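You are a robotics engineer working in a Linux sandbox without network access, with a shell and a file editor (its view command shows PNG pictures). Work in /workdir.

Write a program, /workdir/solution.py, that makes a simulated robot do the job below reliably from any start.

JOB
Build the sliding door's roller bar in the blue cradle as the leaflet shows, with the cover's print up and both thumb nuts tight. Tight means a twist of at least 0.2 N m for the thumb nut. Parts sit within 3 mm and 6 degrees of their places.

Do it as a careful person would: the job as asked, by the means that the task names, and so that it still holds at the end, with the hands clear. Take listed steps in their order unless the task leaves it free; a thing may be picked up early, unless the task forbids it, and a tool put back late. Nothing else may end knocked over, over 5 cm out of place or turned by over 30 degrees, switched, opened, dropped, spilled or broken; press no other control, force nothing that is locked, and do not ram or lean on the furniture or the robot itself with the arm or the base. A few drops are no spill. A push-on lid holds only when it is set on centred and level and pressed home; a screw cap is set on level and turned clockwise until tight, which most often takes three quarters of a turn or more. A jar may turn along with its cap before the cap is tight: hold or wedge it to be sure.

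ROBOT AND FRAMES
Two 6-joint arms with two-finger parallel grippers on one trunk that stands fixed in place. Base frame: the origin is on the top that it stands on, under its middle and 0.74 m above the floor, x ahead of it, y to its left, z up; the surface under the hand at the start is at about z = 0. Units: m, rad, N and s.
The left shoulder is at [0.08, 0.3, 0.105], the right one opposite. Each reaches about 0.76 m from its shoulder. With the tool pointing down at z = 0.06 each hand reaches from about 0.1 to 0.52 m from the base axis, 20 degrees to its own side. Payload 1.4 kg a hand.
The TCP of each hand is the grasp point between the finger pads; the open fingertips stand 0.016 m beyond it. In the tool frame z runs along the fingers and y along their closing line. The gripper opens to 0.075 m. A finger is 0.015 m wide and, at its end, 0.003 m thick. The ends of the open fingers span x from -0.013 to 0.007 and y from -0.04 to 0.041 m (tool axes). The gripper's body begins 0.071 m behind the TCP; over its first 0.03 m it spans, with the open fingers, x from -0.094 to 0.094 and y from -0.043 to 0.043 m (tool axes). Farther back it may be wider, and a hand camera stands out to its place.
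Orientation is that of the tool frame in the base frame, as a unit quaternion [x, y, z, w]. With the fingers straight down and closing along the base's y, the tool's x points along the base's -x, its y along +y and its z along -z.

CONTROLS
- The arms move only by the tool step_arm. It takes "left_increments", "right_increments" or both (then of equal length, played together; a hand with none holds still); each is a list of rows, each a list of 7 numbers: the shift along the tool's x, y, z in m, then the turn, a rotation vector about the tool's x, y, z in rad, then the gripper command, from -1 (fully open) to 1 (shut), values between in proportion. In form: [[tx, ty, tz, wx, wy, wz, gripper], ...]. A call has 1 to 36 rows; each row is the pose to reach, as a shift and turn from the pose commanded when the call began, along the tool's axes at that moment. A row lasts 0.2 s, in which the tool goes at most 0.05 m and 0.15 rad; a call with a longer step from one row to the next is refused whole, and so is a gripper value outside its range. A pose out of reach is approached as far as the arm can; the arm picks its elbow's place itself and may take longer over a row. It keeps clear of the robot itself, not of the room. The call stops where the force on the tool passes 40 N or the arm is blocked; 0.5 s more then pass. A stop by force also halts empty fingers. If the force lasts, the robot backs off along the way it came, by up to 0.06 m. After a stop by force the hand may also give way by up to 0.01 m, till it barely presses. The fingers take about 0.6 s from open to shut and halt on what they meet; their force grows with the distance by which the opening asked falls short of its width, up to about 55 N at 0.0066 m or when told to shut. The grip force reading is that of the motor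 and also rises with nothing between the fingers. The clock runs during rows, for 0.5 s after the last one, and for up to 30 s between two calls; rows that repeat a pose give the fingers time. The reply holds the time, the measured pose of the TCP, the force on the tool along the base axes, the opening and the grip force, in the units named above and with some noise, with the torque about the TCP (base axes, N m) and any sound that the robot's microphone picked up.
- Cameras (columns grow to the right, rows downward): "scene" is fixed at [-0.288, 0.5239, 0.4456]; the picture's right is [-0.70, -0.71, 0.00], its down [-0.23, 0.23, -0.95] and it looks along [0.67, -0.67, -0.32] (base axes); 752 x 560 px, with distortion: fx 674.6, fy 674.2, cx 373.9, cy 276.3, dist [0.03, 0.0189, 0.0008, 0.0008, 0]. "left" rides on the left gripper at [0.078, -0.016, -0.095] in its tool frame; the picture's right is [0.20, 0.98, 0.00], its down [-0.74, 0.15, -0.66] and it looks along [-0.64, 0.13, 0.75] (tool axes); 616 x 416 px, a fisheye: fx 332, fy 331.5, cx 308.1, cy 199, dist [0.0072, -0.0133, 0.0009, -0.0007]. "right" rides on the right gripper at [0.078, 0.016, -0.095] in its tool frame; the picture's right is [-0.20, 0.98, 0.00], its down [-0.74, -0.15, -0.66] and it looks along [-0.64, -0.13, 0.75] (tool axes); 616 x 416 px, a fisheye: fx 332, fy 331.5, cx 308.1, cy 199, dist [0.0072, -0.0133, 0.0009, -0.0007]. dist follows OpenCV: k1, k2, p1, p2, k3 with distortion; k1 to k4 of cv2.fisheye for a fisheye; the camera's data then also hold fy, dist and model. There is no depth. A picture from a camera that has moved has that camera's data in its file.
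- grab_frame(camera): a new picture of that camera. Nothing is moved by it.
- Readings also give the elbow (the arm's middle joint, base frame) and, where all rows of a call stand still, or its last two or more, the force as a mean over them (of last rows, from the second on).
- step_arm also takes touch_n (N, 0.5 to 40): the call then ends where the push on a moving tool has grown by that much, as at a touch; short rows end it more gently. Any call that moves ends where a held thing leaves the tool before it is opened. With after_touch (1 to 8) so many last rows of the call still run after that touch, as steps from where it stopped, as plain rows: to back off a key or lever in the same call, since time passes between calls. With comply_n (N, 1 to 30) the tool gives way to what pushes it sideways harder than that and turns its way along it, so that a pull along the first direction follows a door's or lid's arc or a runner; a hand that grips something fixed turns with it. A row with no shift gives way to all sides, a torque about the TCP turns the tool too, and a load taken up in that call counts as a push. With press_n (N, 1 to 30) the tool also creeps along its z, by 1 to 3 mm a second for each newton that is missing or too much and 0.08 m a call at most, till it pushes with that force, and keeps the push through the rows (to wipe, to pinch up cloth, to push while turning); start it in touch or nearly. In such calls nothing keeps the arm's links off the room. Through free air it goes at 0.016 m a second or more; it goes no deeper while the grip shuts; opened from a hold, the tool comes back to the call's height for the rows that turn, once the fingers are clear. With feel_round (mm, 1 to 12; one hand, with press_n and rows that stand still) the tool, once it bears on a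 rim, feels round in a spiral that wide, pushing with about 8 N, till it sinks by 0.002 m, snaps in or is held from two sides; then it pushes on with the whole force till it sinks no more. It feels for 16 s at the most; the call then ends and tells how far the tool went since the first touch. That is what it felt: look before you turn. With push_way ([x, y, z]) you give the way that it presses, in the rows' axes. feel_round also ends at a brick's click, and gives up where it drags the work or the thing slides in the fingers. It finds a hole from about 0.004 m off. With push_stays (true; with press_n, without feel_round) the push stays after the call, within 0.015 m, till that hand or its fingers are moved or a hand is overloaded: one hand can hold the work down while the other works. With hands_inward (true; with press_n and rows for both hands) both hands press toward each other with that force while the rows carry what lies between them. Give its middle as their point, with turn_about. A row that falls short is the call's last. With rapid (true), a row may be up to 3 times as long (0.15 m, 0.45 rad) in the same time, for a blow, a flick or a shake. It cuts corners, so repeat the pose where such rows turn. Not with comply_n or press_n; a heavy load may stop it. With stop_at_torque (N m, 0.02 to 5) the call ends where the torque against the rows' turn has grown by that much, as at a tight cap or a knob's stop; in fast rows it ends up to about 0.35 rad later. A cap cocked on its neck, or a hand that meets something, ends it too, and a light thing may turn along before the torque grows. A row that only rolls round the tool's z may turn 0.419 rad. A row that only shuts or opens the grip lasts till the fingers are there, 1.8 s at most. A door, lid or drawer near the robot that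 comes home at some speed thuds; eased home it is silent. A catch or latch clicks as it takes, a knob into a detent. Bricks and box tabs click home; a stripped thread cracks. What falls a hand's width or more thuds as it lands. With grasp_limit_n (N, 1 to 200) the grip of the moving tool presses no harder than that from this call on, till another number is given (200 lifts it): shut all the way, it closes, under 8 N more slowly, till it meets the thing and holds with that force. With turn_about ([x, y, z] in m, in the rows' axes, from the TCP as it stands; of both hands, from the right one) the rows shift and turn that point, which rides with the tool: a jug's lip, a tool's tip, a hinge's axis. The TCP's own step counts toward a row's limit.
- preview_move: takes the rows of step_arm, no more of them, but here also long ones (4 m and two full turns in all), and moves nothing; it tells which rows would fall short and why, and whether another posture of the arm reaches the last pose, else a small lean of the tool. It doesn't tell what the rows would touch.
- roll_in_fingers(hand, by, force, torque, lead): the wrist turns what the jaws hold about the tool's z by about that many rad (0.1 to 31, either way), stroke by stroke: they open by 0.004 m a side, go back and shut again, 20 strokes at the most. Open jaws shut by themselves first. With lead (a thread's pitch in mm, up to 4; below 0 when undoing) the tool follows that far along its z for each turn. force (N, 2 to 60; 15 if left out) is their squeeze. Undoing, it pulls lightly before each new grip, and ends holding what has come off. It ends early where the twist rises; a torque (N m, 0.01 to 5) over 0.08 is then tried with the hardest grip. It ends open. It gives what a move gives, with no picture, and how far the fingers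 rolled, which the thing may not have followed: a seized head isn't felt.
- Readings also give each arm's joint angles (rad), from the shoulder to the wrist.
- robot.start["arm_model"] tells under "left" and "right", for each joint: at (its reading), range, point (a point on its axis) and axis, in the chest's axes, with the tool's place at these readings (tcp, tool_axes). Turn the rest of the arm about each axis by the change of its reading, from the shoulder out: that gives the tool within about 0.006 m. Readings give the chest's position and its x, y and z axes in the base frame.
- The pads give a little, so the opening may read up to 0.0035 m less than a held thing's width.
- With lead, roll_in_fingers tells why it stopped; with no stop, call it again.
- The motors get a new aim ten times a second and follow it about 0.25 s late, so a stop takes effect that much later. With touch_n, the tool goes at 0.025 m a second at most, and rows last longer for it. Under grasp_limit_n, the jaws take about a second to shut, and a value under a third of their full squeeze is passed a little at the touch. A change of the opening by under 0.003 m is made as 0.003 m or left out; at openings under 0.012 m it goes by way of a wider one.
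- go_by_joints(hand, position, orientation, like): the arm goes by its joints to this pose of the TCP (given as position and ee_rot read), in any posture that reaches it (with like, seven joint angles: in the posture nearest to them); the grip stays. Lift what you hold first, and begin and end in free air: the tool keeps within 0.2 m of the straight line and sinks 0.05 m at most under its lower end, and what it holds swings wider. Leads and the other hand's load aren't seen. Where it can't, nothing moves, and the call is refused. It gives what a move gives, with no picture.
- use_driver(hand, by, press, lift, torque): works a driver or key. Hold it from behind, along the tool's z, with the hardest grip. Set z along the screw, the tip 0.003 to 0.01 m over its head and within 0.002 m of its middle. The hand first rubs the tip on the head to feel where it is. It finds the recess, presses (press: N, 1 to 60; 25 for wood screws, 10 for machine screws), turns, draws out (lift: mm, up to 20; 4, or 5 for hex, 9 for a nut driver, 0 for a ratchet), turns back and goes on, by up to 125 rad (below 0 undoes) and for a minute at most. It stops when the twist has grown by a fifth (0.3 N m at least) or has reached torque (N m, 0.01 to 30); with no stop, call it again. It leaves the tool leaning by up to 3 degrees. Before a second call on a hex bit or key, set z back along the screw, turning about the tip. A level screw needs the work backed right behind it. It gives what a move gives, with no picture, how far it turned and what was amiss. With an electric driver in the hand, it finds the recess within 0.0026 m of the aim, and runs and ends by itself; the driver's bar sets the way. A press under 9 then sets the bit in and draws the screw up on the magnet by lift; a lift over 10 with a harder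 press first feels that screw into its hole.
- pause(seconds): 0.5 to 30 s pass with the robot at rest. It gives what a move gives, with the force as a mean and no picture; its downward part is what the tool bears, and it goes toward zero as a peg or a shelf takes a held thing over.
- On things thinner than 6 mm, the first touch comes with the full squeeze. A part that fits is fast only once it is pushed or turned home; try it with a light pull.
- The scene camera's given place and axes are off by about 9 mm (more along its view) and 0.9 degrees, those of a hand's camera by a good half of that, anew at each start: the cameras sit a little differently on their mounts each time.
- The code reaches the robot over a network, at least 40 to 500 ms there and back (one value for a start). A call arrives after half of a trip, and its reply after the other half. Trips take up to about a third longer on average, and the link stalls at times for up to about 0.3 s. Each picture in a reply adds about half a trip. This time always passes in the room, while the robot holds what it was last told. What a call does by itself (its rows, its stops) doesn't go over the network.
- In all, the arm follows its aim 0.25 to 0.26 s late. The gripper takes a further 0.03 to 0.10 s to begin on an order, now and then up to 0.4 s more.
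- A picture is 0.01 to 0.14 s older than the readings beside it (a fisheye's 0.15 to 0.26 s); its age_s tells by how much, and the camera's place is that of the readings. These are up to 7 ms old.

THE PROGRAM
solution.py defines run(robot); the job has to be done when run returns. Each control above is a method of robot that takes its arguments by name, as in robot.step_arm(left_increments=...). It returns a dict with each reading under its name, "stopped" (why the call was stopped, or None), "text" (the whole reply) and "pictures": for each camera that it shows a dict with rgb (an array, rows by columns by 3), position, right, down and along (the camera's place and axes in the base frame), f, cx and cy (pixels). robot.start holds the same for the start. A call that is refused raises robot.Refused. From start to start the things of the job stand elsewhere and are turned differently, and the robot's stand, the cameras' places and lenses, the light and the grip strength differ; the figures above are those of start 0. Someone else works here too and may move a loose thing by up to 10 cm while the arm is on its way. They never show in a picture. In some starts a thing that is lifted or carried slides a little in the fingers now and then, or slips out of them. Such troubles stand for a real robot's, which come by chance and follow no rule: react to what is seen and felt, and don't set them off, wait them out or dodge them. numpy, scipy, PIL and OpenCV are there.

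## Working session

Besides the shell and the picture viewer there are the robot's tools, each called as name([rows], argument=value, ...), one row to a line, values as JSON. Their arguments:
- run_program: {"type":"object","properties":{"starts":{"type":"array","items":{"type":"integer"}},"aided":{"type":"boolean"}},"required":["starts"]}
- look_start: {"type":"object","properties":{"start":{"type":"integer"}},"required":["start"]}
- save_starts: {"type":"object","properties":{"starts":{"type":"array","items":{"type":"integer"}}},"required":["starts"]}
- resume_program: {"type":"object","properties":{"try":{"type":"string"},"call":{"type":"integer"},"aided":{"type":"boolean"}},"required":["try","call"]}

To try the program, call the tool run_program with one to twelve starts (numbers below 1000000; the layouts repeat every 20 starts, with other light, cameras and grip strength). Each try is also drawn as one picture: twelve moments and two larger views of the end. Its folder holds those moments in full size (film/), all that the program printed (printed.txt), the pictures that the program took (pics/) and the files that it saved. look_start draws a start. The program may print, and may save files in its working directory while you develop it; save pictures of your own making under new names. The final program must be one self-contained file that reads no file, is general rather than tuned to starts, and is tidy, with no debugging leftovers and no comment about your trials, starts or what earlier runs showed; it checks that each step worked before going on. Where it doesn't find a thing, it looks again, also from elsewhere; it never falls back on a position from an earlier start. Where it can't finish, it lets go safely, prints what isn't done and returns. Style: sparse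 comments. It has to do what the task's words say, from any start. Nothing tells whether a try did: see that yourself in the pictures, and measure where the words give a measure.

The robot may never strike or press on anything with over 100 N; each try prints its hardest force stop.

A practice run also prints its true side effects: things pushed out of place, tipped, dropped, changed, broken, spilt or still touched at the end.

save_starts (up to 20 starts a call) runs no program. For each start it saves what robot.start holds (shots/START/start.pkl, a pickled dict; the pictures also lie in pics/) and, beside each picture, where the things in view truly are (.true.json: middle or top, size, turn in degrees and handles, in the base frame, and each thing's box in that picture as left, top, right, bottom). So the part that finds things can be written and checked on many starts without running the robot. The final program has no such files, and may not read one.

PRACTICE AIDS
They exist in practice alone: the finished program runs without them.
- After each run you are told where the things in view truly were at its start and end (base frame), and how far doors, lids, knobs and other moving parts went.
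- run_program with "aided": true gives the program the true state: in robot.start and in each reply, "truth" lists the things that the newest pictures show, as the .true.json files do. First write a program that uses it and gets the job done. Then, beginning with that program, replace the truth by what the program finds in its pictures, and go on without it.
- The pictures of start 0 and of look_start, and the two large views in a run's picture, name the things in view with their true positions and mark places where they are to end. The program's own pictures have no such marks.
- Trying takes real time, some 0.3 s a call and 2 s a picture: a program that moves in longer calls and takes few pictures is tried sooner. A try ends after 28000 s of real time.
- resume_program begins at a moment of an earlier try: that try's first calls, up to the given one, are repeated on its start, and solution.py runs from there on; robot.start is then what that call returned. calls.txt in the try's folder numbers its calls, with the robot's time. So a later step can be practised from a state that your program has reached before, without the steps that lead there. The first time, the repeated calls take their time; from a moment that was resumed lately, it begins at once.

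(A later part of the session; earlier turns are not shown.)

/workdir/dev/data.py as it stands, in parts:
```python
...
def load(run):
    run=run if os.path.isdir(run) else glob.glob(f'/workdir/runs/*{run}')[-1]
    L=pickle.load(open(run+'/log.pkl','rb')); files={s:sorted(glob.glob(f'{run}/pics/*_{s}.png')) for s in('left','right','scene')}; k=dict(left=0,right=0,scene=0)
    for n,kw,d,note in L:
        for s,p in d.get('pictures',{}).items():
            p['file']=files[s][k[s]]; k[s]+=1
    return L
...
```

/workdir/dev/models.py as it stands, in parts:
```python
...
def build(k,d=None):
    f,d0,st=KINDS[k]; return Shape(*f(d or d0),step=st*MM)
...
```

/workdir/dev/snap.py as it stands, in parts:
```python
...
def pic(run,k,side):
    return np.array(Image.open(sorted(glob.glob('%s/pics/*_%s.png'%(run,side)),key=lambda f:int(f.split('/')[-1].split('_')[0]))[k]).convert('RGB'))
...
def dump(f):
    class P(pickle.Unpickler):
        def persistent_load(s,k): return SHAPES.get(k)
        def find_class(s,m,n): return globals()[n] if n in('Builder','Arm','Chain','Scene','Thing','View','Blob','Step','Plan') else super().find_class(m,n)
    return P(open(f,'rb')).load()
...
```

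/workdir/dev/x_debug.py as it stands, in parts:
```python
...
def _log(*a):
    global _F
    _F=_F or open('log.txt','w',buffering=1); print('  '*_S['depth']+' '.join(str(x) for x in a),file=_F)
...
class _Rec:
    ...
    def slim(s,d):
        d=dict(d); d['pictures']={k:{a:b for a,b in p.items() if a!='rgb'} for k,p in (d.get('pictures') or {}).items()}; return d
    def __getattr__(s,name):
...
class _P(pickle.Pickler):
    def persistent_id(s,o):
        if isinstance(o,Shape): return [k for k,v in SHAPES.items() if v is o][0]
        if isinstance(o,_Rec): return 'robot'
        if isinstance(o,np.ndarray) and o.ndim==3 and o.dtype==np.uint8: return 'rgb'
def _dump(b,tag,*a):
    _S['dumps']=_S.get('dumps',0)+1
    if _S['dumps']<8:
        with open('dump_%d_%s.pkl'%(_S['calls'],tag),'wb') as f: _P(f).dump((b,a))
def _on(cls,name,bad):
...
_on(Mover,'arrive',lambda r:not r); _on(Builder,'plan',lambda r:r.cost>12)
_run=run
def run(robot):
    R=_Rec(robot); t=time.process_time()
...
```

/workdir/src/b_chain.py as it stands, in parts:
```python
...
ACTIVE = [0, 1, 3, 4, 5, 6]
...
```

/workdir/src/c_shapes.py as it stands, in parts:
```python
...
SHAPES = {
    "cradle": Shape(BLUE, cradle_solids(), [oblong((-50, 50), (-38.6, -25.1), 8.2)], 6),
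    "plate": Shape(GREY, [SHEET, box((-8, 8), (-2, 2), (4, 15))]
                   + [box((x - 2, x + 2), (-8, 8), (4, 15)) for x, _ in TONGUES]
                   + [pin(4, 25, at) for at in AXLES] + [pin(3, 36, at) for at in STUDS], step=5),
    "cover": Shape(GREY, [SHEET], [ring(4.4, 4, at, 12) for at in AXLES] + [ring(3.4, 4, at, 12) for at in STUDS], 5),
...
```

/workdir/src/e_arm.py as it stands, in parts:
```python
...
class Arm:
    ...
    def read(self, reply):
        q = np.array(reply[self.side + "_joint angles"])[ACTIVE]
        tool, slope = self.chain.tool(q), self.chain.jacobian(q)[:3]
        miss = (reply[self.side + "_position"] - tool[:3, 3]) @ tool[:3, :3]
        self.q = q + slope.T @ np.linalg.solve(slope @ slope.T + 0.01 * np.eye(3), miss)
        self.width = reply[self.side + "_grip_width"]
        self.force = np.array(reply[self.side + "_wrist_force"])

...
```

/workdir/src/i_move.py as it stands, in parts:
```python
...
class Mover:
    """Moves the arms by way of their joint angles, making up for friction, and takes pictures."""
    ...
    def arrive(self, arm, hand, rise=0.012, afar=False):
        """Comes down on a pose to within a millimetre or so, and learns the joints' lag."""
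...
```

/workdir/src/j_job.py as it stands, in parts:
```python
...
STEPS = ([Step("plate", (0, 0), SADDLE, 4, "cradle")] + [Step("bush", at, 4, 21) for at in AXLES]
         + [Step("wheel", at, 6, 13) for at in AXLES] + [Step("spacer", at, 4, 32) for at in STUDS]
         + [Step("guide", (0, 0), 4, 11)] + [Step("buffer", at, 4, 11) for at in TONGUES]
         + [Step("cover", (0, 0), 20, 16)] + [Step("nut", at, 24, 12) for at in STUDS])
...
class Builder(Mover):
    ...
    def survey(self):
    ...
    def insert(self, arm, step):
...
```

run_program(starts=[18,13,3,5], aided=true)

```text
start 18: the program ran to its end; ended at 504 s after 215 calls; force stops 0; side effects: rl spacer0 is still touched; picture: runs/014_start18/film.png
truly, at the start (base frame, m): axle plate middle [0.198, 0.084, 0.018], turned 91.0 degrees; flanged bush middle [0.389, 0.121, 0.008], turned 108.0 degrees; grooved wheel middle [0.227, -0.543, 0.006], turned -171.0 degrees; flanged bush middle [0.295, 0.089, 0.008], turned -161.0 degrees; flanged bush middle [0.272, -0.093, 0.008], turned 49.0 degrees; grooved wheel middle [0.25, -0.183, 0.006], turned -93.0 degrees; flanged bush middle [0.279, 0.233, 0.008], turned 24.0 degrees; grooved wheel middle [0.186, -0.116, 0.006], turned 82.0 degrees; spacer sleeve middle [0.434, 0.257, 0.008], turned -165.0 degrees; end buffer middle [0.129, 0.174, 0.008], turned 148.0 degrees; spacer sleeve middle [0.337, 0.129, 0.008], turned 140.0 degrees; end buffer middle [0.282, 0.139, 0.008], turned -82.0 degrees; track guide middle [0.477, -0.126, 0.008], turned 174.0 degrees; cover plate middle [0.484, -0.38, 0.016], turned -93.0 degrees; thumb nut middle [0.4, -0.237, 0.007], turned 82.0 degrees; thumb nut middle [0.302, -0.56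, 0.007], turned 15.0 degrees
truly, at the end (base frame, m): axle plate middle [0.33, -0.149, 0.042], turned -90.0 degrees; flanged bush middle [0.32, -0.195, 0.036], turned 78.0 degrees; grooved wheel middle [0.32, -0.254, 0.036], turned -81.0 degrees; flanged bush middle [0.32, -0.044, 0.036], turned -175.0 degrees; grooved wheel middle [0.32, -0.195, 0.036], turned -125.0 degrees; flanged bush middle [0.32, -0.105, 0.036], turned 108.0 degrees; grooved wheel middle [0.32, -0.044, 0.036], turned -92.0 degrees; flanged bush middle [0.32, -0.255, 0.036], turned -28.0 degrees; grooved wheel middle [0.32, -0.105, 0.036], turned 68.0 degrees; spacer sleeve middle [0.434, 0.256, 0.034], turned -165.0 degrees; end buffer middle [0.129, 0.174, 0.008], turned 148.0 degrees; spacer sleeve middle [0.337, 0.129, 0.008], turned 140.0 degrees; end buffer middle [0.282, 0.139, 0.008], turned -82.0 degrees; track guide middle [0.477, -0.126, 0.008], turned 174.0 degrees; cover plate middle [0.484, -0.38, 0.016], turned -93.0 degrees; thumb nut middle [0.4, -0.237, 0.007], turned 82.0 degrees
sfinite(cost[0]) and self.arrive(arm, shifted(hand[0], Z * lift), afar=True) and self.watch(arm)
                                    ~~~~~~~~~~~^^^^^^^^^^^^^^^^^^^^^^^^^^^^^^^^^^^^^^^^^^^^
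  File "solution.py", line 1747, in g
    if bad(r): _dump(self,name,*a)
               ~~~~~^^^^^^^^^^^^^^
  File "solution.py", line 1742, in _dump
    with open('dump_%d_%s.pkl'%(_S['calls'],tag),'wb') as f: _P(f).dump((b,a))
                                                             ~~~~~~~~~~^^^^^^^
_pickle.PicklingError: Can't pickle <class '<run_path>.Builder'>: import of module '<run_path>' failed

calls 215 pics 69 sim 504 cpu 25

start 13: the program ran to its end; ended at 108 s after 50 calls; force stops 0; side effects: none; picture: runs/014_start13/film.png
truly, at the start (base frame, m): axle plate middle [0.212, 0.171, 0.018], turned -103.0 degrees; flanged bush middle [0.422, 0.24, 0.008], turned -121.0 degrees; grooved wheel middle [0.351, -0.462, 0.006], turned 106.0 degrees; flanged bush middle [0.256, -0.158, 0.008], turned -80.0 degrees; grooved wheel middle [0.16, -0.306, 0.006], turned 55.0 degrees; flanged bush middle [0.185, -0.14, 0.008], turned -155.0 degrees; grooved wheel middle [0.311, -0.544, 0.006], turned 64.0 degrees; flanged bush middle [0.429, -0.061, 0.008], turned -95.0 degrees; grooved wheel middle [0.236, -0.253, 0.006], turned -115.0 degrees; spacer sleeve middle [0.417, 0.401, 0.008], turned 11.0 degrees; end buffer middle [0.206, -0.084, 0.008], turned 10.0 degrees; spacer sleeve middle [0.341, 0.156, 0.008], turned -156.0 degrees; end buffer middle [0.23, 0.077, 0.008], turned 161.0 degrees; track guide middle [0.507, -0.095, 0.008], turned 165.0 degrees; cover plate middle [0.426, -0.29, 0.016], turned -87.0 degrees; thumb nut middle [0.23, -0.319, 0.007], turned -26.0 degrees
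truly, at the end (base frame, m): axle plate middle [0.212, 0.171, 0.018], turned -103.0 degrees; flanged bush middle [0.422, 0.24, 0.008], turned -121.0 degrees; grooved wheel middle [0.351, -0.462, 0.006], turned 106.0 degrees; flanged bush middle [0.256, -0.158, 0.008], turned -80.0 degrees; grooved wheel middle [0.16, -0.306, 0.006], turned 55.0 degrees; flanged bush middle [0.185, -0.14, 0.008], turned -155.0 degrees; grooved wheel middle [0.311, -0.544, 0.006], turned 64.0 degrees; flanged bush middle [0.429, -0.061, 0.008], turned -95.0 degrees; grooved wheel middle [0.236, -0.253, 0.006], turned -115.0 degrees; spacer sleeve middle [0.417, 0.401, 0.008], turned 11.0 degrees; end buffer middle [0.206, -0.084, 0.008], turned 10.0 degrees; spacer sleeve middle [0.341, 0.156, 0.008], turned -156.0 degrees; end buffer middle [0.23, 0.077, 0.008], turned 161.0 degrees; track guide middle [0.507, -0.095, 0.008], turned 165.0 degrees; cover plate middle [0.426, -0.29, 0.016], turned -87.0 degrees; thumb nut middle [0.23, -0.319, 0.007], turned -26.0 degrees
g
    try: r=f(self,*a,**kw)
           ~^^^^^^^^^^^^^^
  File "solution.py", line 1641, in fit
    if not self.arrive(arm, hover, afar=True):
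           ~~~~~~~~~~~^^^^^^^^^^^^^^^^^^^^^^^
  File "solution.py", line 1747, in g
    if bad(r): _dump(self,name,*a)
               ~~~~~^^^^^^^^^^^^^^
  File "solution.py", line 1742, in _dump
    with open('dump_%d_%s.pkl'%(_S['calls'],tag),'wb') as f: _P(f).dump((b,a))
                                                             ~~~~~~~~~~^^^^^^^
_pickle.PicklingError: Can't pickle <class '<run_path>.Builder'>: import of module '<run_path>' failed

calls 50 pics 22 sim 108 cpu 8

start 3: the program ran to its end; ended at 501 s after 216 calls; force stops 0; side effects: none; picture: runs/014_start3/film.png
truly, at the start (base frame, m): axle plate middle [0.397, 0.214, 0.029], turned 74.0 degrees; flanged bush middle [0.355, 0.093, 0.008], turned -144.0 degrees; grooved wheel middle [0.318, -0.53, 0.006], turned -26.0 degrees; flanged bush middle [0.245, 0.169, 0.008], turned -80.0 degrees; grooved wheel middle [0.175, -0.145, 0.006], turned -134.0 degrees; flanged bush middle [0.5, 0.144, 0.008], turned -68.0 degrees; grooved wheel middle [0.415, -0.556, 0.006], turned -61.0 degrees; flanged bush middle [0.394, -0.186, 0.008], turned 110.0 degrees; grooved wheel middle [0.129, -0.439, 0.006], turned -45.0 degrees; spacer sleeve middle [0.098, 0.169, 0.008], turned -3.0 degrees; end buffer middle [0.249, -0.183, 0.008], turned -58.0 degrees; spacer sleeve middle [0.178, 0.222, 0.008], turned 156.0 degrees; end buffer middle [0.528, -0.139, 0.008], turned -172.0 degrees; cover plate middle [0.494, -0.38, 0.016], turned -91.0 degrees; thumb nut middle [0.436, -0.139, 0.007], turned 41.0 degrees; thumb nut middle [0.286, -0.436, 0.007], turned 34.0 degrees
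truly, at the end (base frame, m): axle plate middle [0.33, -0.151, 0.042], turned -90.0 degrees; flanged bush middle [0.32, -0.195, 0.036], turned 156.0 degrees; grooved wheel middle [0.32, -0.046, 0.036], turned 48.0 degrees; flanged bush middle [0.32, -0.106, 0.036], turned -95.0 degrees; grooved wheel middle [0.32, -0.106, 0.036], turned -150.0 degrees; flanged bush middle [0.32, -0.255, 0.036], turned 178.0 degrees; grooved wheel middle [0.319, -0.255, 0.036], turned -16.0 degrees; flanged bush middle [0.32, -0.046, 0.036], turned 153.0 degrees; grooved wheel middle [0.32, -0.195, 0.036], turned 74.0 degrees; spacer sleeve middle [0.098, 0.169, 0.008], turned -3.0 degrees; end buffer middle [0.249, -0.183, 0.008], turned -58.0 degrees; spacer sleeve middle [0.178, 0.222, 0.008], turned 156.0 degrees; end buffer middle [0.528, -0.139, 0.008], turned -172.0 degrees; track guide middle [0.094, -0.149, 0.008], turned -154.0 degrees; cover plate middle [0.494, -0.38, 0.016], turned -91.0 degrees; thumb nut middle [0.436, -0.139, 0.007], turned 41.0 degrees
g
    try: r=f(self,*a,**kw)
           ~^^^^^^^^^^^^^^
  File "solution.py", line 1641, in fit
    if not self.arrive(arm, hover, afar=True):
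           ~~~~~~~~~~~^^^^^^^^^^^^^^^^^^^^^^^
  File "solution.py", line 1747, in g
    if bad(r): _dump(self,name,*a)
               ~~~~~^^^^^^^^^^^^^^
  File "solution.py", line 1742, in _dump
    with open('dump_%d_%s.pkl'%(_S['calls'],tag),'wb') as f: _P(f).dump((b,a))
                                                             ~~~~~~~~~~^^^^^^^
_pickle.PicklingError: Can't pickle <class '<run_path>.Builder'>: import of module '<run_path>' failed

calls 216 pics 70 sim 500 cpu 24

start 5: the program ran to its end; ended at 72 s after 36 calls; force stops 0; side effects: none; picture: runs/014_start5/film.png
truly, at the start (base frame, m): axle plate middle [0.412, 0.184, 0.022], turned 145.0 degrees; flanged bush middle [0.451, -0.049, 0.008], turned 9.0 degrees; grooved wheel middle [0.3, -0.354, 0.006], turned -118.0 degrees; flanged bush middle [0.191, -0.03, 0.008], turned 165.0 degrees; grooved wheel middle [0.15, -0.107, 0.006], turned 79.0 degrees; flanged bush middle [0.392, 0.395, 0.008], turned 166.0 degrees; grooved wheel middle [0.241, -0.206, 0.006], turned -94.0 degrees; flanged bush middle [0.142, 0.184, 0.008], turned 122.0 degrees; grooved wheel middle [0.265, -0.434, 0.006], turned -158.0 degrees; spacer sleeve middle [0.204, 0.058, 0.008], turned 120.0 degrees; end buffer middle [0.095, 0.134, 0.008], turned -91.0 degrees; spacer sleeve middle [0.166, 0.34, 0.008], turned -40.0 degrees; end buffer middle [0.215, 0.151, 0.008], turned 159.0 degrees; track guide middle [0.251, -0.092, 0.008], turned 149.0 degrees; cover plate middle [0.48, -0.232, 0.016], turned -102.0 degrees; thumb nut middle [0.392, -0.256, 0.007], turned 34.0 degrees
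truly, at the end (base frame, m): axle plate middle [0.412, 0.184, 0.022], turned 145.0 degrees; flanged bush middle [0.451, -0.049, 0.008], turned 9.0 degrees; grooved wheel middle [0.3, -0.354, 0.006], turned -118.0 degrees; flanged bush middle [0.191, -0.03, 0.008], turned 165.0 degrees; grooved wheel middle [0.15, -0.107, 0.006], turned 79.0 degrees; flanged bush middle [0.392, 0.395, 0.008], turned 166.0 degrees; grooved wheel middle [0.241, -0.206, 0.006], turned -94.0 degrees; flanged bush middle [0.142, 0.184, 0.008], turned 122.0 degrees; grooved wheel middle [0.265, -0.434, 0.006], turned -158.0 degrees; spacer sleeve middle [0.204, 0.058, 0.008], turned 120.0 degrees; end buffer middle [0.095, 0.134, 0.008], turned -91.0 degrees; spacer sleeve middle [0.166, 0.34, 0.008], turned -40.0 degrees; end buffer middle [0.215, 0.151, 0.008], turned 159.0 degrees; track guide middle [0.251, -0.092, 0.008], turned 149.0 degrees; cover plate middle [0.48, -0.232, 0.016], turned -102.0 degrees; thumb nut middle [0.392, -0.256, 0.007], turned 34.0 degrees

           ~~~~~~~~~~~^^^^^^
  File "solution.py", line 1710, in g
    try: r=f(self,*a,**kw)
           ~^^^^^^^^^^^^^^
  File "solution.py", line 1629, in fit
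    plan = self.plan(step)
  File "solution.py", line 1747, in g
    if bad(r): _dump(self,name,*a)
               ~~~~~^^^^^^^^^^^^^^
  File "solution.py", line 1742, in _dump
    with open('dump_%d_%s.pkl'%(_S['calls'],tag),'wb') as f: _P(f).dump((b,a))
                                                             ~~~~~~~~~~^^^^^^^
_pickle.PicklingError: Can't pickle <class '<run_path>.Builder'>: import of module '<run_path>' failed

calls 36 pics 16 sim 71 cpu 6
```

```bash
cd /workdir && cat dev/snap.py dev/tl.sh dev/lib.py; dev/tl.sh 014_start18 200 170 | grep -v "^ *File\|^ *~\|^ *try\|\^\^" | head -190
```

```text
"""snap helpers: state(run,call) -> (scene, view) as before that picture was absorbed"""
import sys; sys.path.insert(0,'/workdir/dev')
from lib import *
_C={}
def snaps(run):
    if run not in _C:
        f=open(run+'/snaps.pkl','rb'); S=[]
        while True:
            try: S.append(pickle.load(f))
            except Exception: break
        _C[run]=S,pickle.load(open(run+'/log.pkl','rb'))
    return _C[run]
def pic(run,k,side):
    return np.array(Image.open(sorted(glob.glob('%s/pics/*_%s.png'%(run,side)),key=lambda f:int(f.split('/')[-1].split('_')[0]))[k]).convert('RGB'))
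def state(run,call):
    S,L=snaps(run); c,side,k,b=[s for s in S if s[0]==call][-1]; d=pickle.loads(b)
    arms=[Arm(L[0][2],s) for s in('left','right')]; W=Scene(arms); A={a.side:a for a in arms}
    for a,x in zip(arms,d['arms']): vars(a).update(x)
    W.cov=d['cov'].astype(float)
    for x in d['things']:
        t=Thing(x['kind'],x['pose']); vars(t).update(x); t.setbacks=collections.Counter(); t.holder=A.get(x['holder']); W.things.append(t)
        if t.holder: t.holder.held=t
    v=View.__new__(View); vars(v).update(d['view']); v.arm=A[side]; v.rgb=pic(run,k,side); v.classify(); return W,v
def dump(f):
    class P(pickle.Unpickler):
        def persistent_load(s,k): return SHAPES.get(k)
        def find_class(s,m,n): return globals()[n] if n in('Builder','Arm','Chain','Scene','Thing','View','Blob','Step','Plan') else super().find_class(m,n)
    return P(open(f,'rb')).load()
def overlay(W,v,scale=3,at=None,half=(100,70),dots=True):
    im=cv2.resize(np.ascontiguousarray(v.rgb),None,fx=scale,fy=scale,interpolation=cv2.INTER_CUBIC); B=W.blockers(v)
    for sh,T in B if dots else []:
        i,o=W.visible_edges(v,sh,T,B)
        for (u,w),oo in zip(v.project(apply(T,sh.points[i])),o):
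            if oo or sh not in(PALM,*FINGERS.values()): cv2.circle(im,(int(((u+.5)*scale-.5)*16),int(((w+.5)*scale-.5)*16)),max(12,5*scale),(0,255,0) if oo else (255,0,255),-1,cv2.LINE_AA,4)
    if at is not None:
        u,w=np.clip(v.project(apply(inv(v.pose),at)),half,v.corner-half).astype(int); im=im[(w-half[1])*scale:(w+half[1])*scale,(u-half[0])*scale:(u+half[0])*scale]
    return np.ascontiguousarray(im[::-1,::-1])
def tcp(v): return apply(v.arm.hand_at(v.q,v.slack),PAD)
if __name__=='__main__':
    a=sys.argv; run=a[1]; scale=int(a[2]); ims=[]; raw='raw' in a
    for c in [x for x in a[3:] if x.isdigit()]:
        W,v=state(run,int(c)); f=W.absorb(v); print(c,' '.join('%s:%.2f'%(t.kind,x) for t,x in f.items()))
        ims.append(overlay(W,v,scale,tcp(v) if scale>1 else None,(320//scale,220//scale),not raw))
    tile(ims,2)
#!/bin/bash
# tl.sh run [n] : tail of the log without the arrivals that worked
grep -v "^ *\(arrive\|travel\).*-> True" runs/$1/log.txt | tail -${2:-25} | cut -c1-${3:-210}
import glob,pickle,os,sys,time,json
from PIL import Image
for _f in sorted(glob.glob('/workdir/src/[a-z]_*.py')): exec(compile(open(_f).read(),_f,'exec'))
np.set_printoptions(precision=2,suppress=True,linewidth=200)
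U=np.r_[[1e3]*3,[1/DEG]*3]
def tile(ims,cols,out='/tmp/m.png'):
    h=max(i.shape[0] for i in ims); w=max(i.shape[1] for i in ims)
    o=np.zeros((h*((len(ims)+cols-1)//cols),w*cols,3),np.uint8)
    for k,i in enumerate(ims): o[(k//cols)*h:(k//cols)*h+i.shape[0],(k%cols)*w:(k%cols)*w+i.shape[1]]=i
    Image.fromarray(o).save(out)
    look R -> {plate:0.98 cradle:1.00 wheel:1.00} #48 jump [ 0.2  0.2 -0.1 -0.   0.  -0.1] slid [-0.1 -0.  -0.2 -0.  -0.3  0. ]
    hover [ 3.1 -1.1  3.3 -0.4 -0.8 -0.1]
    look R -> {plate:0.98 cradle:1.00 wheel:1.00} #50 jump [-0.4  0.3  0.  -0.  -0.   0. ] slid [-0.1  0.   0.1 -0.1  0.1  0. ]
    hover [ 0.1 -0.6  6.6 -0.1 -0.4 -0.1]
    down [ 0.2  1.2 -0.1  0.5  0.  -0.1] None
    look R -> {plate:0.98 cradle:0.98 wheel:1.00} #52 jump [ 0.7 -0.5 -0.   0.1  0.1 -0.2] slid [-0.   0.   0.  -0.   0.1  0. ]
    looked [-0.6  0.6 -0.1  0.4  0.3  0. ]
    look R -> {plate:1.00 cradle:1.00 wheel:1.00} #57 jump [-0.1 -0.2  0.   0.1 -0.   0. ]
    released [-0.2  0.5  0.2  0.3  0.1 -0. ] 1
    -> True 
  -> True 
[127 #57] fit bush@[-105  -10]
  plan bush@[-105  -10] -> (1.57 bush[275 -92   0] R 3 T[274 -92  21] None) pitch 10 width 14
  look R -> {plate:0.86 cradle:0.93 bush:0.97} #59 jump [-0.1 -0.2  0.5  0.  -0.1 -0. ]
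  plan bush@[-105  -10] -> (1.58 bush[295  91   0] L 3 T[294  91  21] None) pitch 10 width 14
  look L -> {bush:1.00 buffer:0.95 spacer:1.00} #62 jump [ 0.   0.   0.2 -0.   0.  -0.1]
  plan bush@[-105  -10] -> (1.35 bush[295  91   0] L 3 T[294  91  21] None) pitch 10 width 14
  [146 #62] grasp (1.35 bush[295  91   0] L 3 T[294  91  21] None)
    -> bush(held) width 12.9
  [154 #65] insert L bush@[-105  -10]
    look L -> {bush:0.89 plate:0.74 cradle:0.99} #67 jump [0.3 0.  0.5 0.1 0.1 0.1] slid [-0.6 -0.   0.3 -0.2 -0.9  0. ]
    look L -> {bush:0.94 plate:0.72 cradle:0.97} #69 jump [-0.4 -0.1 -0.1 -0.  -0.1 -0. ] slid [-0.3  0.   0.3 -0.2 -0.3  0. ]
    hover [ 0.7 -0.1 24.5 -0.3 -0.2 -0. ]
    down [-0.1 -1.  -0.9  0.1 -0.7  0. ] None
    look L -> {bush:0.75 cradle:1.00 plate:0.75} #71 jump [-0.1  0.7 -0.4 -0.  -0.  -0. ] slid [ 0.   0.  -0.   0.  -0.2  0. ]
    looked [ 0.4 -0.6 -0.5 -0.  -0.8 -0. ]
    look L -> {plate:0.69 bush:0.97 cradle:0.99} #76 jump [ 0.2 -0.4  0.1  0.   0.   0.2]
    released [-0.2 -0.1 -0.1  0.4  1.4 -0. ] 0.966
    -> True 
  -> True 
[176 #76] fit bush@[-45 -10]
  plan bush@[-45 -10] -> (1.56 bush[275 -92   0] R 3 T[274 -92  21] None) pitch 10 width 14
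  look R -> {plate:0.89 cradle:0.72 bush:0.91} #79 jump [ 0.2 -0.1  0.2  0.   0.   0. ]
  plan bush@[-45 -10] -> (1.36 bush[275 -92   0] R 3 T[274 -92  21] None) pitch 10 width 14
  [191 #79] grasp (1.36 bush[275 -92   0] R 3 T[274 -92  21] None)
    -> bush(held) width 12.6
  [199 #82] insert R bush@[-45 -10]
    look R -> {bush:1.00 plate:0.71 cradle:0.98} #84 jump [ 0.5 -0.3 -0.1  0.   0.1  0.1] slid [-0.2  0.   0.   0.1 -0.8 -0. ]
    look R -> {bush:1.00 plate:0.70 cradle:0.97} #86 jump [-0.1 -0.4 -0.2  0.  -0.1  0. ] slid [-0.1 -0.   0.1  0.1 -0.6 -0. ]
    hover [-1.1  0.5 23.4 -0.1 -0.2 -0. ]
    look R -> {bush:1.00 plate:0.72 cradle:0.79} #88 jump [-0.2  0.4 -0.  -0.   0.  -0.1] slid [-0.1 -0.   0.1  0.1 -0.1 -0. ]
    hover [ 0.1 -1.1 22.5 -0.1 -0.3 -0. ]
    look R -> {bush:1.00 plate:0.73 cradle:0.97} #90 jump [ 0.1 -0.3  0.1  0.   0.   0.1] slid [-0.1 -0.   0.   0.  -0.3 -0. ]
    hover [ 0.9  1.1 24.6 -0.2 -0.5 -0. ]
    down [-0.4 -0.7  0.3 -0.2 -0.  -0. ] None
    look R -> {bush:1.00 plate:0.76 cradle:0.67} #92 jump [-0.4  0.7 -0.  -0.1 -0.1 -0.2] slid [-0.1 -0.   0.   0.  -0.1 -0. ]
    looked [ 0.1  0.1  0.3 -0.2 -0.2 -0. ]
    look R -> {plate:0.77 cradle:0.88 bush:1.00} #97 jump [ 0.2  0.2  0.1  0.   0.1 -0.1]
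    released [-0.1  0.1 -0.1  0.   1.1 -0. ] 1
    -> True 
  -> True 
[228 #97] fit bush@[ 45 -10]
  plan bush@[ 45 -10] -> (4.33 bush[389 124   0] R 5 T[387 121  21] None) pitch 25 width 14
  look R -> {bush:1.00 spacer:1.00 buffer:1.00} #99 jump [ 0.4 -0.5  0.9  0.   0.1  0. ]
  plan bush@[ 45 -10] -> (4.3 bush[389 124   0] R 5 T[387 121  21] None) pitch 25 width 14
  [234 #99] grasp (4.3 bush[389 124   0] R 5 T[387 121  21] None)
    -> bush(held) width 12.6
  [241 #102] insert R bush@[ 45 -10]
    look R -> {bush:0.91 plate:0.92 cradle:0.80} #104 jump [-0.  -0.3  0.1  0.1  0.   0.2] slid [-0.   0.   0.2 -0.2  0.5  0.1]
    look R -> {bush:1.00 plate:0.95 cradle:0.80} #106 jump [ 0.2 -0.1  0.1 -0.   0.   0.1] slid [-0.2  0.  -0.  -0.2 -0.3  0.1]
    hover [-0.3 -0.1 23.4  0.3 -0.   0. ]
    down [-0.6  0.1 -0.  -0.2 -0.2 -0. ] None
    look R -> {bush:1.00 plate:0.90 cradle:0.53} #108 jump [-0.2 -0.2  0.   0.  -0.1 -0.1] slid [-0.   0.   0.  -0.  -0.2  0. ] gone ['spacer[337 132   0]']
    looked [-0.2  0.2  0.   0.  -0.4 -0. ]
    look R -> {plate:0.90 cradle:0.81 bush:1.00} #113 jump [ 0.2  0.4  0.  -0.   0.1 -0.2] new ['spacer[337 131   0]']
    released [-0.1  0.2  0.1  0.6 -0.7  0. ] 1
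    -> True 
  -> True 
[264 #113] fit bush@[105 -10]
  plan bush@[105 -10] -> (3.93 bush[277 235   0] L 3 T[275 235  21] T[125 -25   0]) pitch 10 width 14
  look L -> {bush:1.00 buffer:1.00 spacer:1.00} #116 jump [ 1.  -0.3  0.3  0.1  0.2 -0.1]
  plan bush@[105 -10] -> (3.86 bush[277 235   0] L 3 T[276 235  21] T[150 -25   0]) pitch 10 width 14
  [276 #116] grasp (3.86 bush[277 235   0] L 3 T[276 235  21] T[150 -25   0])
    -> bush(held) width 12.2
  [284 #119] set_down L T[150 -25   0]
    look L -> {bush:1.00 wheel:1.00 cradle:1.00} #121 jump [-0.4  0.5  0.1 -0.1 -0.1 -0.2] slid [-0.2  0.  -0.1 -0.  -1.1  0. ]
    look L -> {bush:1.00 wheel:0.98 cradle:0.94} #127 jump [-0.  -0.2 -0.1  0.1  0.   0.2]
    -> None 
  plan bush@[105 -10] -> (1.23 bush[149 -25   0] R 2 T[149 -25  20] None) pitch 0 width 14
  look R -> {bush:1.00 wheel:1.00 cradle:0.64} #131 jump [ 0.3 -0.3 -0.6  0.  -0.   0.1]
  plan bush@[105 -10] -> (1.05 bush[149 -24   0] R 2 T[149 -24  20] None) pitch 0 width 14
  [316 #131] grasp (1.05 bush[149 -24   0] R 2 T[149 -24  20] None)
    -> bush(held) width 12.2
  [323 #134] insert R bush@[105 -10]
    look R -> {bush:1.00 plate:0.76 cradle:0.95} #136 jump [-0.1 -0.1  0.2 -0.   0.   0.1] slid [-0.3  0.   0.   0.1 -0.9  0. ]
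    look R -> {bush:1.00 plate:0.75 cradle:0.91} #138 jump [ 0.1 -0.2  0.2  0.   0.1 -0. ] slid [-0.2 -0.   0.1  0.1 -0.6 -0. ]
    hover [-0.8 -0.2 23.7  0.7  0.4 -0. ]
    down [-0.1  0.  -0.5 -0.2 -0.1 -0. ] None
    look R -> {bush:0.91 cradle:0.90 plate:0.61} #140 jump [-0.   0.1 -0.3 -0.  -0.   0.1] slid [-0.1 -0.  -0.1  0.  -0.8 -0. ]
    looked [-0.3  0.1 -0.1  0.5  0.4 -0. ]
    look R -> {plate:0.81 cradle:0.97 bush:1.00} #145 jump [-0.4 -0.2 -0.1  0.1 -0.1 -0. ]
    released [-0.1 -0.3  0.1  0.5  0.6 -0. ] 1
    -> True 
  -> True 
[345 #145] fit wheel@[-105  -10]
  plan wheel@[-105  -10] -> (1.1 wheel[ 255 -182    0] R 2 T[ 255 -182   18] None) pitch 0 width 36
  look R -> {plate:0.91 cradle:0.86 wheel:1.00} #147 jump [ 0.5 -0.1  0.4  0.   0.1  0.1]
  plan wheel@[-105  -10] -> (1.02 wheel[ 255 -182    0] R 2 T[ 255 -182   18] None) pitch 0 width 36
  [351 #147] grasp (1.02 wheel[ 255 -182    0] R 2 T[ 255 -182   18] None)
    -> wheel(held) width 34.8
  [358 #150] insert R wheel@[-105  -10]
    look R -> {wheel:1.00 plate:0.71 bush:1.00} #152 jump [ 0.2  0.  -0.4  0.   0.  -0.1] slid [ 0.   0.   0.  -0.1 -0.8  0.1]
    look R -> {wheel:1.00 plate:0.78 cradle:1.00} #154 jump [-0.3 -0.2 -0.1  0.  -0.1  0. ] slid [-0.1  0.   0.  -0.1 -0.3  0.1]
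    hover [-0.1 -0.3 17.7  0.2 -0.3  0. ]
    down [-0.4  0.7  0.2 -0.2  0.   0. ] None
    look R -> {wheel:1.00 cradle:1.00 plate:0.89} #156 jump [-0.  -0.1  0.1 -0.   0.  -0.1] slid [ 0.1  0.  -0.2 -0.   0.4 -0. ]
    looked [-0.4  0.7  0.3 -0.4  0.3  0. ]
    look R -> {wheel:1.00 plate:0.81 cradle:0.96} #161 jump [ 0.1  0.5 -0.1  0.  -0.  -0. ]
    released [-0.4  0.4  0.8  0.3  0.5 -0. ] 1
    -> True 
  -> True 
[379 #161] fit wheel@[-45 -10]
  plan wheel@[-45 -10] -> (0.956 wheel[ 190 -116    0] R 2 T[ 191 -115   18] None) pitch 0 width 36
  look R -> {wheel:1.00 cradle:0.93 plate:0.88} #163 jump [-0.1 -0.1 -0.   0.  -0.  -0. ]
  plan wheel@[-45 -10] -> (0.868 wheel[ 190 -116    0] R 2 T[ 191 -115   18] None) pitch 0 width 36
  [385 #163] grasp (0.868 wheel[ 190 -116    0] R 2 T[ 191 -115   18] None)
    -> wheel(held) width 34.4
  [393 #166] insert R wheel@[-45 -10]
    look R -> {wheel:1.00 plate:0.75 cradle:0.98} #168 jump [ 0.3 -0.4  0.2 -0.   0.1  0.1] slid [-0.   0.  -0.1 -0.1 -0.6  0. ]
    look R -> {wheel:0.97 plate:0.84 cradle:0.96} #170 jump [-0.1 -0.1 -0.1  0.1 -0.  -0. ] slid [-0.   0.  -0.1 -0.1  0.1  0. ]
    hover [-0.   0.5 16.7  0.1  0.1 -0. ]
    down [-0.3 -0.1 -0.  -0.1 -0.3 -0. ] None
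    look R -> {wheel:1.00 plate:0.85 cradle:0.89} #172 jump [-0.1 -0.1  0.  -0.  -0.   0.1] slid [ 0.  0. -0. -0.  0. -0.]
    looked [-0.2 -0.1 -0.  -0.1 -0.2 -0. ]
    look R -> {plate:0.73 cradle:0.94 wheel:1.00} #177 jump [-0.1  0.9 -0.1  0.  -0.1 -0.2]
    released [-0.1 -0.3  0.2 -0.   0.1 -0. ] 1
    -> True 
  -> True 
[414 #177] fit wheel@[ 45 -10]
  plan wheel@[ 45 -10] -> (1.29 wheel[ 169 -345    0] R 2 T[ 169 -345   18] None) pitch 0 width 36
  look R -> {wheel:1.00 cradle:1.00 plate:1.00} #179 jump [ 0.7 -0.8  0.3  0.2  0.2  0.1]
  plan wheel@[ 45 -10] -> (1.18 wheel[ 168 -345    0] R 2 T[ 169 -346   18] None) pitch 0 width 36
  [421 #179] grasp (1.18 wheel[ 168 -345    0] R 2 T[ 169 -346   18] None)
    -> wheel(held) width 34.8
  [428 #182] insert R wheel@[ 45 -10]
    look R -> {wheel:1.00 plate:0.77 cradle:0.90} #184 jump [-0.6  0.4 -0.1 -0.1 -0.1  0. ] slid [-0.   0.  -0.2 -0.1  0.   0. ]
    look R -> {wheel:0.95 plate:0.81 cradle:0.79} #186 jump [ 0.1 -0.3  0.2  0.   0.1  0.1] slid [ 0.   0.  -0.1  0.  -0.5 -0. ]
    hover [-0.5 -0.4 16.9 -0.8 -0.3 -0. ]
    down [-0.8 -0.4 -0.3  0.3  0.3 -0. ] None
    look R -> {wheel:1.00 plate:0.83 cradle:0.72} #188 jump [-0.   0.3 -0.1  0.  -0.  -0.2] slid [ 0.1  0.  -0.1  0.  -0.  -0. ]
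    looked [-0.6 -0.2 -0.   0.2  0.3 -0. ]
    look R -> {plate:0.76 cradle:0.93 wheel:1.00} #193 jump [-0.6  0.2 -0.  -0.  -0.1 -0. ]
    released [-0.6 -0.1  0.5  0.2  0.1 -0. ] 1
    -> True 
  -> True 
[450 #193] fit wheel@[105 -10]
  plan wheel@[105 -10] -> (1.83 wheel[ 237 -543    0] R 2 T[ 238 -543   18] None) pitch 0 width 36
  look R -> {wheel:1.00 nut:1.00 cover:1.00} #195 jump [ 1.  -0.3  0.6 -0.   0.3  0.1]
  plan wheel@[105 -10] -> (1.53 wheel[ 237 -543    0] R 2 T[ 238 -543   18] None) pitch 0 width 36
  [457 #195] grasp (1.53 wheel[ 237 -543    0] R 2 T[ 238 -543   18] None)
    -> wheel(held) width 34.8
  [465 #198] insert R wheel@[105 -10]
    look R -> {wheel:1.00 plate:0.71 bush:0.93} #200 jump [ 0.2 -0.5 -0.   0.   0.   0.1] slid [-0.4  0.  -0.3 -0.1 -0.8  0.1]
    look R -> {wheel:0.90 plate:0.81 cradle:0.95} #202 jump [-0.4 -0.   0.   0.1 -0.  -0. ] slid [-0.1  0.   0.1 -0.2 -0.4 -0. ]
    hover [-0.6  0.  15.5  0.2 -0.3  0. ]
    down [-0.1  0.6  0.2  0.1  0.3 -0. ] None
    look R -> {wheel:1.00 cradle:0.90 plate:0.80} #204 jump [-0.1  0.2 -0.1 -0.  -0.   0. ] slid [ 0.   0.  -0.1 -0.   0.4 -0. ]
    looked [ 0.1  0.6  0.4  0.5  0.4 -0. ]
    look R -> {plate:0.77 wheel:1.00 cradle:0.94} #209 jump [-0.1 -0.  -0.1  0.  -0.  -0.1]
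    released [0.1 0.3 0.  0.  0.1 0. ] 1
    -> True 
  -> True 
[486 #209] fit spacer@[-75  12]
  plan spacer@[-75  12] -> (2.27 spacer[432 261   0] L 3 T[431 261  21] None) pitch 10 width 14
  look L -> {spacer:1.00} #212 jump [ 0.2 -0.  -0.  -0.   0.1 -0.1]
  plan spacer@[-75  12] -> (2.07 spacer[432 262   0] L 3 T[431 262  21] None) pitch 10 width 14
  [497 #212] grasp (2.07 spacer[432 262   0] L 3 T[431 262  21] None)
    -> spacer(held) width 12.6
  [504 #215] insert L spacer@[-75  12]
    arrive L T[345 -72  96] afar=True -> False miss [ 86.6 332.7 -49.7  -7.7   0.2 -43.5]
Traceback (most recent call last):
_pickle.PicklingError: Can't pickle <class '<run_path>.Builder'>: import of module '<run_path>' failed
```

```bash
cd /workdir && cat dev/ed.py dev/build.py && python3 - <<'E'
import sys; sys.path.insert(0,'dev')
s=open('dev/x_debug.py').read()
s=s.replace("""        if isinstance(o,Shape): return""","""        if isinstance(o,type) and globals().get(o.__name__) is o: return 'class '+o.__name__
        if isinstance(o,Shape): return""")
s=s.replace("""    if _S['dumps']<8:
""","""    if _S['dumps']<8 or tag=='fit':
""").replace("_S['dumps']=_S.get('dumps',0)+1","_S['dumps']=_S.get('dumps',0)+(tag!='fit')")
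s=s.replace("""_run=run
""","""_fit=Builder.fit
def _fit2(self,step):
    _dump(self,'fit',STEPS.index(step)); return _fit(self,step)
Builder.fit=_fit2
class _L(pickle.Unpickler):
    def persistent_load(s,k): return globals()[k[6:]] if k.startswith('class ') else SHAPES.get(k)
_run=run
if '_RESUME' in dir():
    def _run(R):
        f,=[f for f in _RESUME if np.allclose(_L(open(f,'rb')).load()[0].arms[1].q,np.array(R.start['right_joint angles'])[ACTIVE],atol=0.004)
            and np.allclose(_L(open(f,'rb')).load()[0].arms[0].q,np.array(R.start['left_joint angles'])[ACTIVE],atol=0.004)]
        b,(k,)=_L(open(f,'rb')).load(); b.robot=R; _log('resumed',f); b.build(STEPS[k:])
""")
open('dev/x_debug.py','w').write(s)
s=open('dev/snap.py').read()
s=s.replace("def persistent_load(s,k): return SHAPES.get(k)","def persistent_load(s,k): return globals()[k[6:]] if k.startswith('class ') else SHAPES.get(k)")
open('dev/snap.py','w').write(s)
E
cat > dev/replay.py <<'E'
"""replay(run, upto=None): runs src against a recorded try; returns the builder as it is when the record (or upto calls) ends"""
import sys; sys.path.insert(0,'/workdir/dev')
from snap import *
class End(BaseException): pass
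class Replay:
    class Refused(Exception): pass
    def __init__(s,run,upto=None):
        s.run=run; s.L=pickle.load(open(run+'/log.pkl','rb')); s.k=0; s.upto=upto or len(s.L)-1; s.n=dict(left=0,right=0,scene=0)
        s.start=s.L[0][2]
        for c,p in s.start['pictures'].items(): p['rgb']=pic(run,0,c)
    def __getattr__(s,name):
        def f(**kw):
            if s.k>=s.upto: raise End
            s.k+=1; n,a,d=s.L[s.k]
            if n!=name: print('diverged at',s.k,name,n); raise End
            for c,p in d['pictures'].items(): s.n[c]+=1; d=dict(d,pictures={c:dict(p,rgb=pic(s.run,s.n[c],c))})
            return d
        return f
def save(b,f,*a):
    class P(pickle.Pickler):
        def persistent_id(s,o):
            if isinstance(o,type) and globals().get(o.__name__) is o: return 'class '+o.__name__
            if isinstance(o,Shape): return [k for k,v in SHAPES.items() if v is o][0]
            if isinstance(o,Replay): return 'robot'
    P(open(f,'wb')).dump((b,a))
if __name__=='__main__':
    for run in sys.argv[1:]:
        R=Replay(run); arrive=Mover.arrive
        def hook(self,*a,**k):
            r=arrive(self,*a,**k)
            if not r: save(self,run+'/dump_%d_arrive.pkl'%R.k,*a); print(run,R.k,'arrive failed')
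            return r
        fit=Builder.fit
        def hook2(self,step):
            save(self,run+'/dump_%d_fit.pkl'%R.k,STEPS.index(step)); return fit(self,step)
        Mover.arrive=hook; Builder.fit=hook2
        try: globals()['run']=run; b=Builder(R); b.survey(); [b.fit(s) for s in STEPS]
        except End: pass
        Mover.arrive=arrive; Builder.fit=fit
E
rm runs/014*/dump_*; (python3 dev/replay.py runs/014_start18 runs/014_start13 & python3 dev/replay.py runs/014_start3 runs/014_start5; wait); ls runs/014*/dump*
```

```text
def sub(f,a,b,n=1):
    f=f if '/' in f else '/workdir/src/'+f; s=open(f).read(); assert s.count(a)>=1,(f,a); open(f,'w').write(s.replace(a,b) if n==0 else s.replace(a,b,n))
def between(f,a,b,new):
    f=f if '/' in f else '/workdir/src/'+f; s=open(f).read(); i=s.index(a); j=s.index(b,i+1) if b else len(s); open(f,'w').write(s[:i]+new+s[j:])
"""build.py [extra files...] -> solution.py  (src/*.py + extras)"""
import sys,glob,os
os.chdir('/workdir')
extra=[a for a in sys.argv[1:] if not a.startswith('-')]
only=[a[1:] for a in sys.argv[1:] if a.startswith('-')]
files=[f for f in sorted(glob.glob('src/[a-z]_*.py')) if not only or os.path.basename(f)[0] in only[0]]
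open('solution.py','w').write(''.join(open(f).read() for f in files+extra))
runs/014_start18 215 arrive failed
runs/014_start13 50 arrive failed
runs/014_start3 216 arrive failed
runs/014_start3 216 arrive failed
runs/014_start13/dump_49_fit.pkl
runs/014_start13/dump_50_arrive.pkl
runs/014_start18/dump_113_fit.pkl
runs/014_start18/dump_145_fit.pkl
runs/014_start18/dump_161_fit.pkl
runs/014_start18/dump_177_fit.pkl
runs/014_start18/dump_193_fit.pkl
runs/014_start18/dump_209_fit.pkl
runs/014_start18/dump_215_arrive.pkl
runs/014_start18/dump_36_fit.pkl
runs/014_start18/dump_57_fit.pkl
runs/014_start18/dump_76_fit.pkl
runs/014_start18/dump_97_fit.pkl
runs/014_start3/dump_100_fit.pkl
runs/014_start3/dump_117_fit.pkl
runs/014_start3/dump_150_fit.pkl
runs/014_start3/dump_167_fit.pkl
runs/014_start3/dump_183_fit.pkl
runs/014_start3/dump_200_fit.pkl
runs/014_start3/dump_216_arrive.pkl
runs/014_start3/dump_216_fit.pkl
runs/014_start3/dump_49_fit.pkl
runs/014_start3/dump_66_fit.pkl
runs/014_start3/dump_84_fit.pkl
runs/014_start5/dump_36_fit.pkl
```

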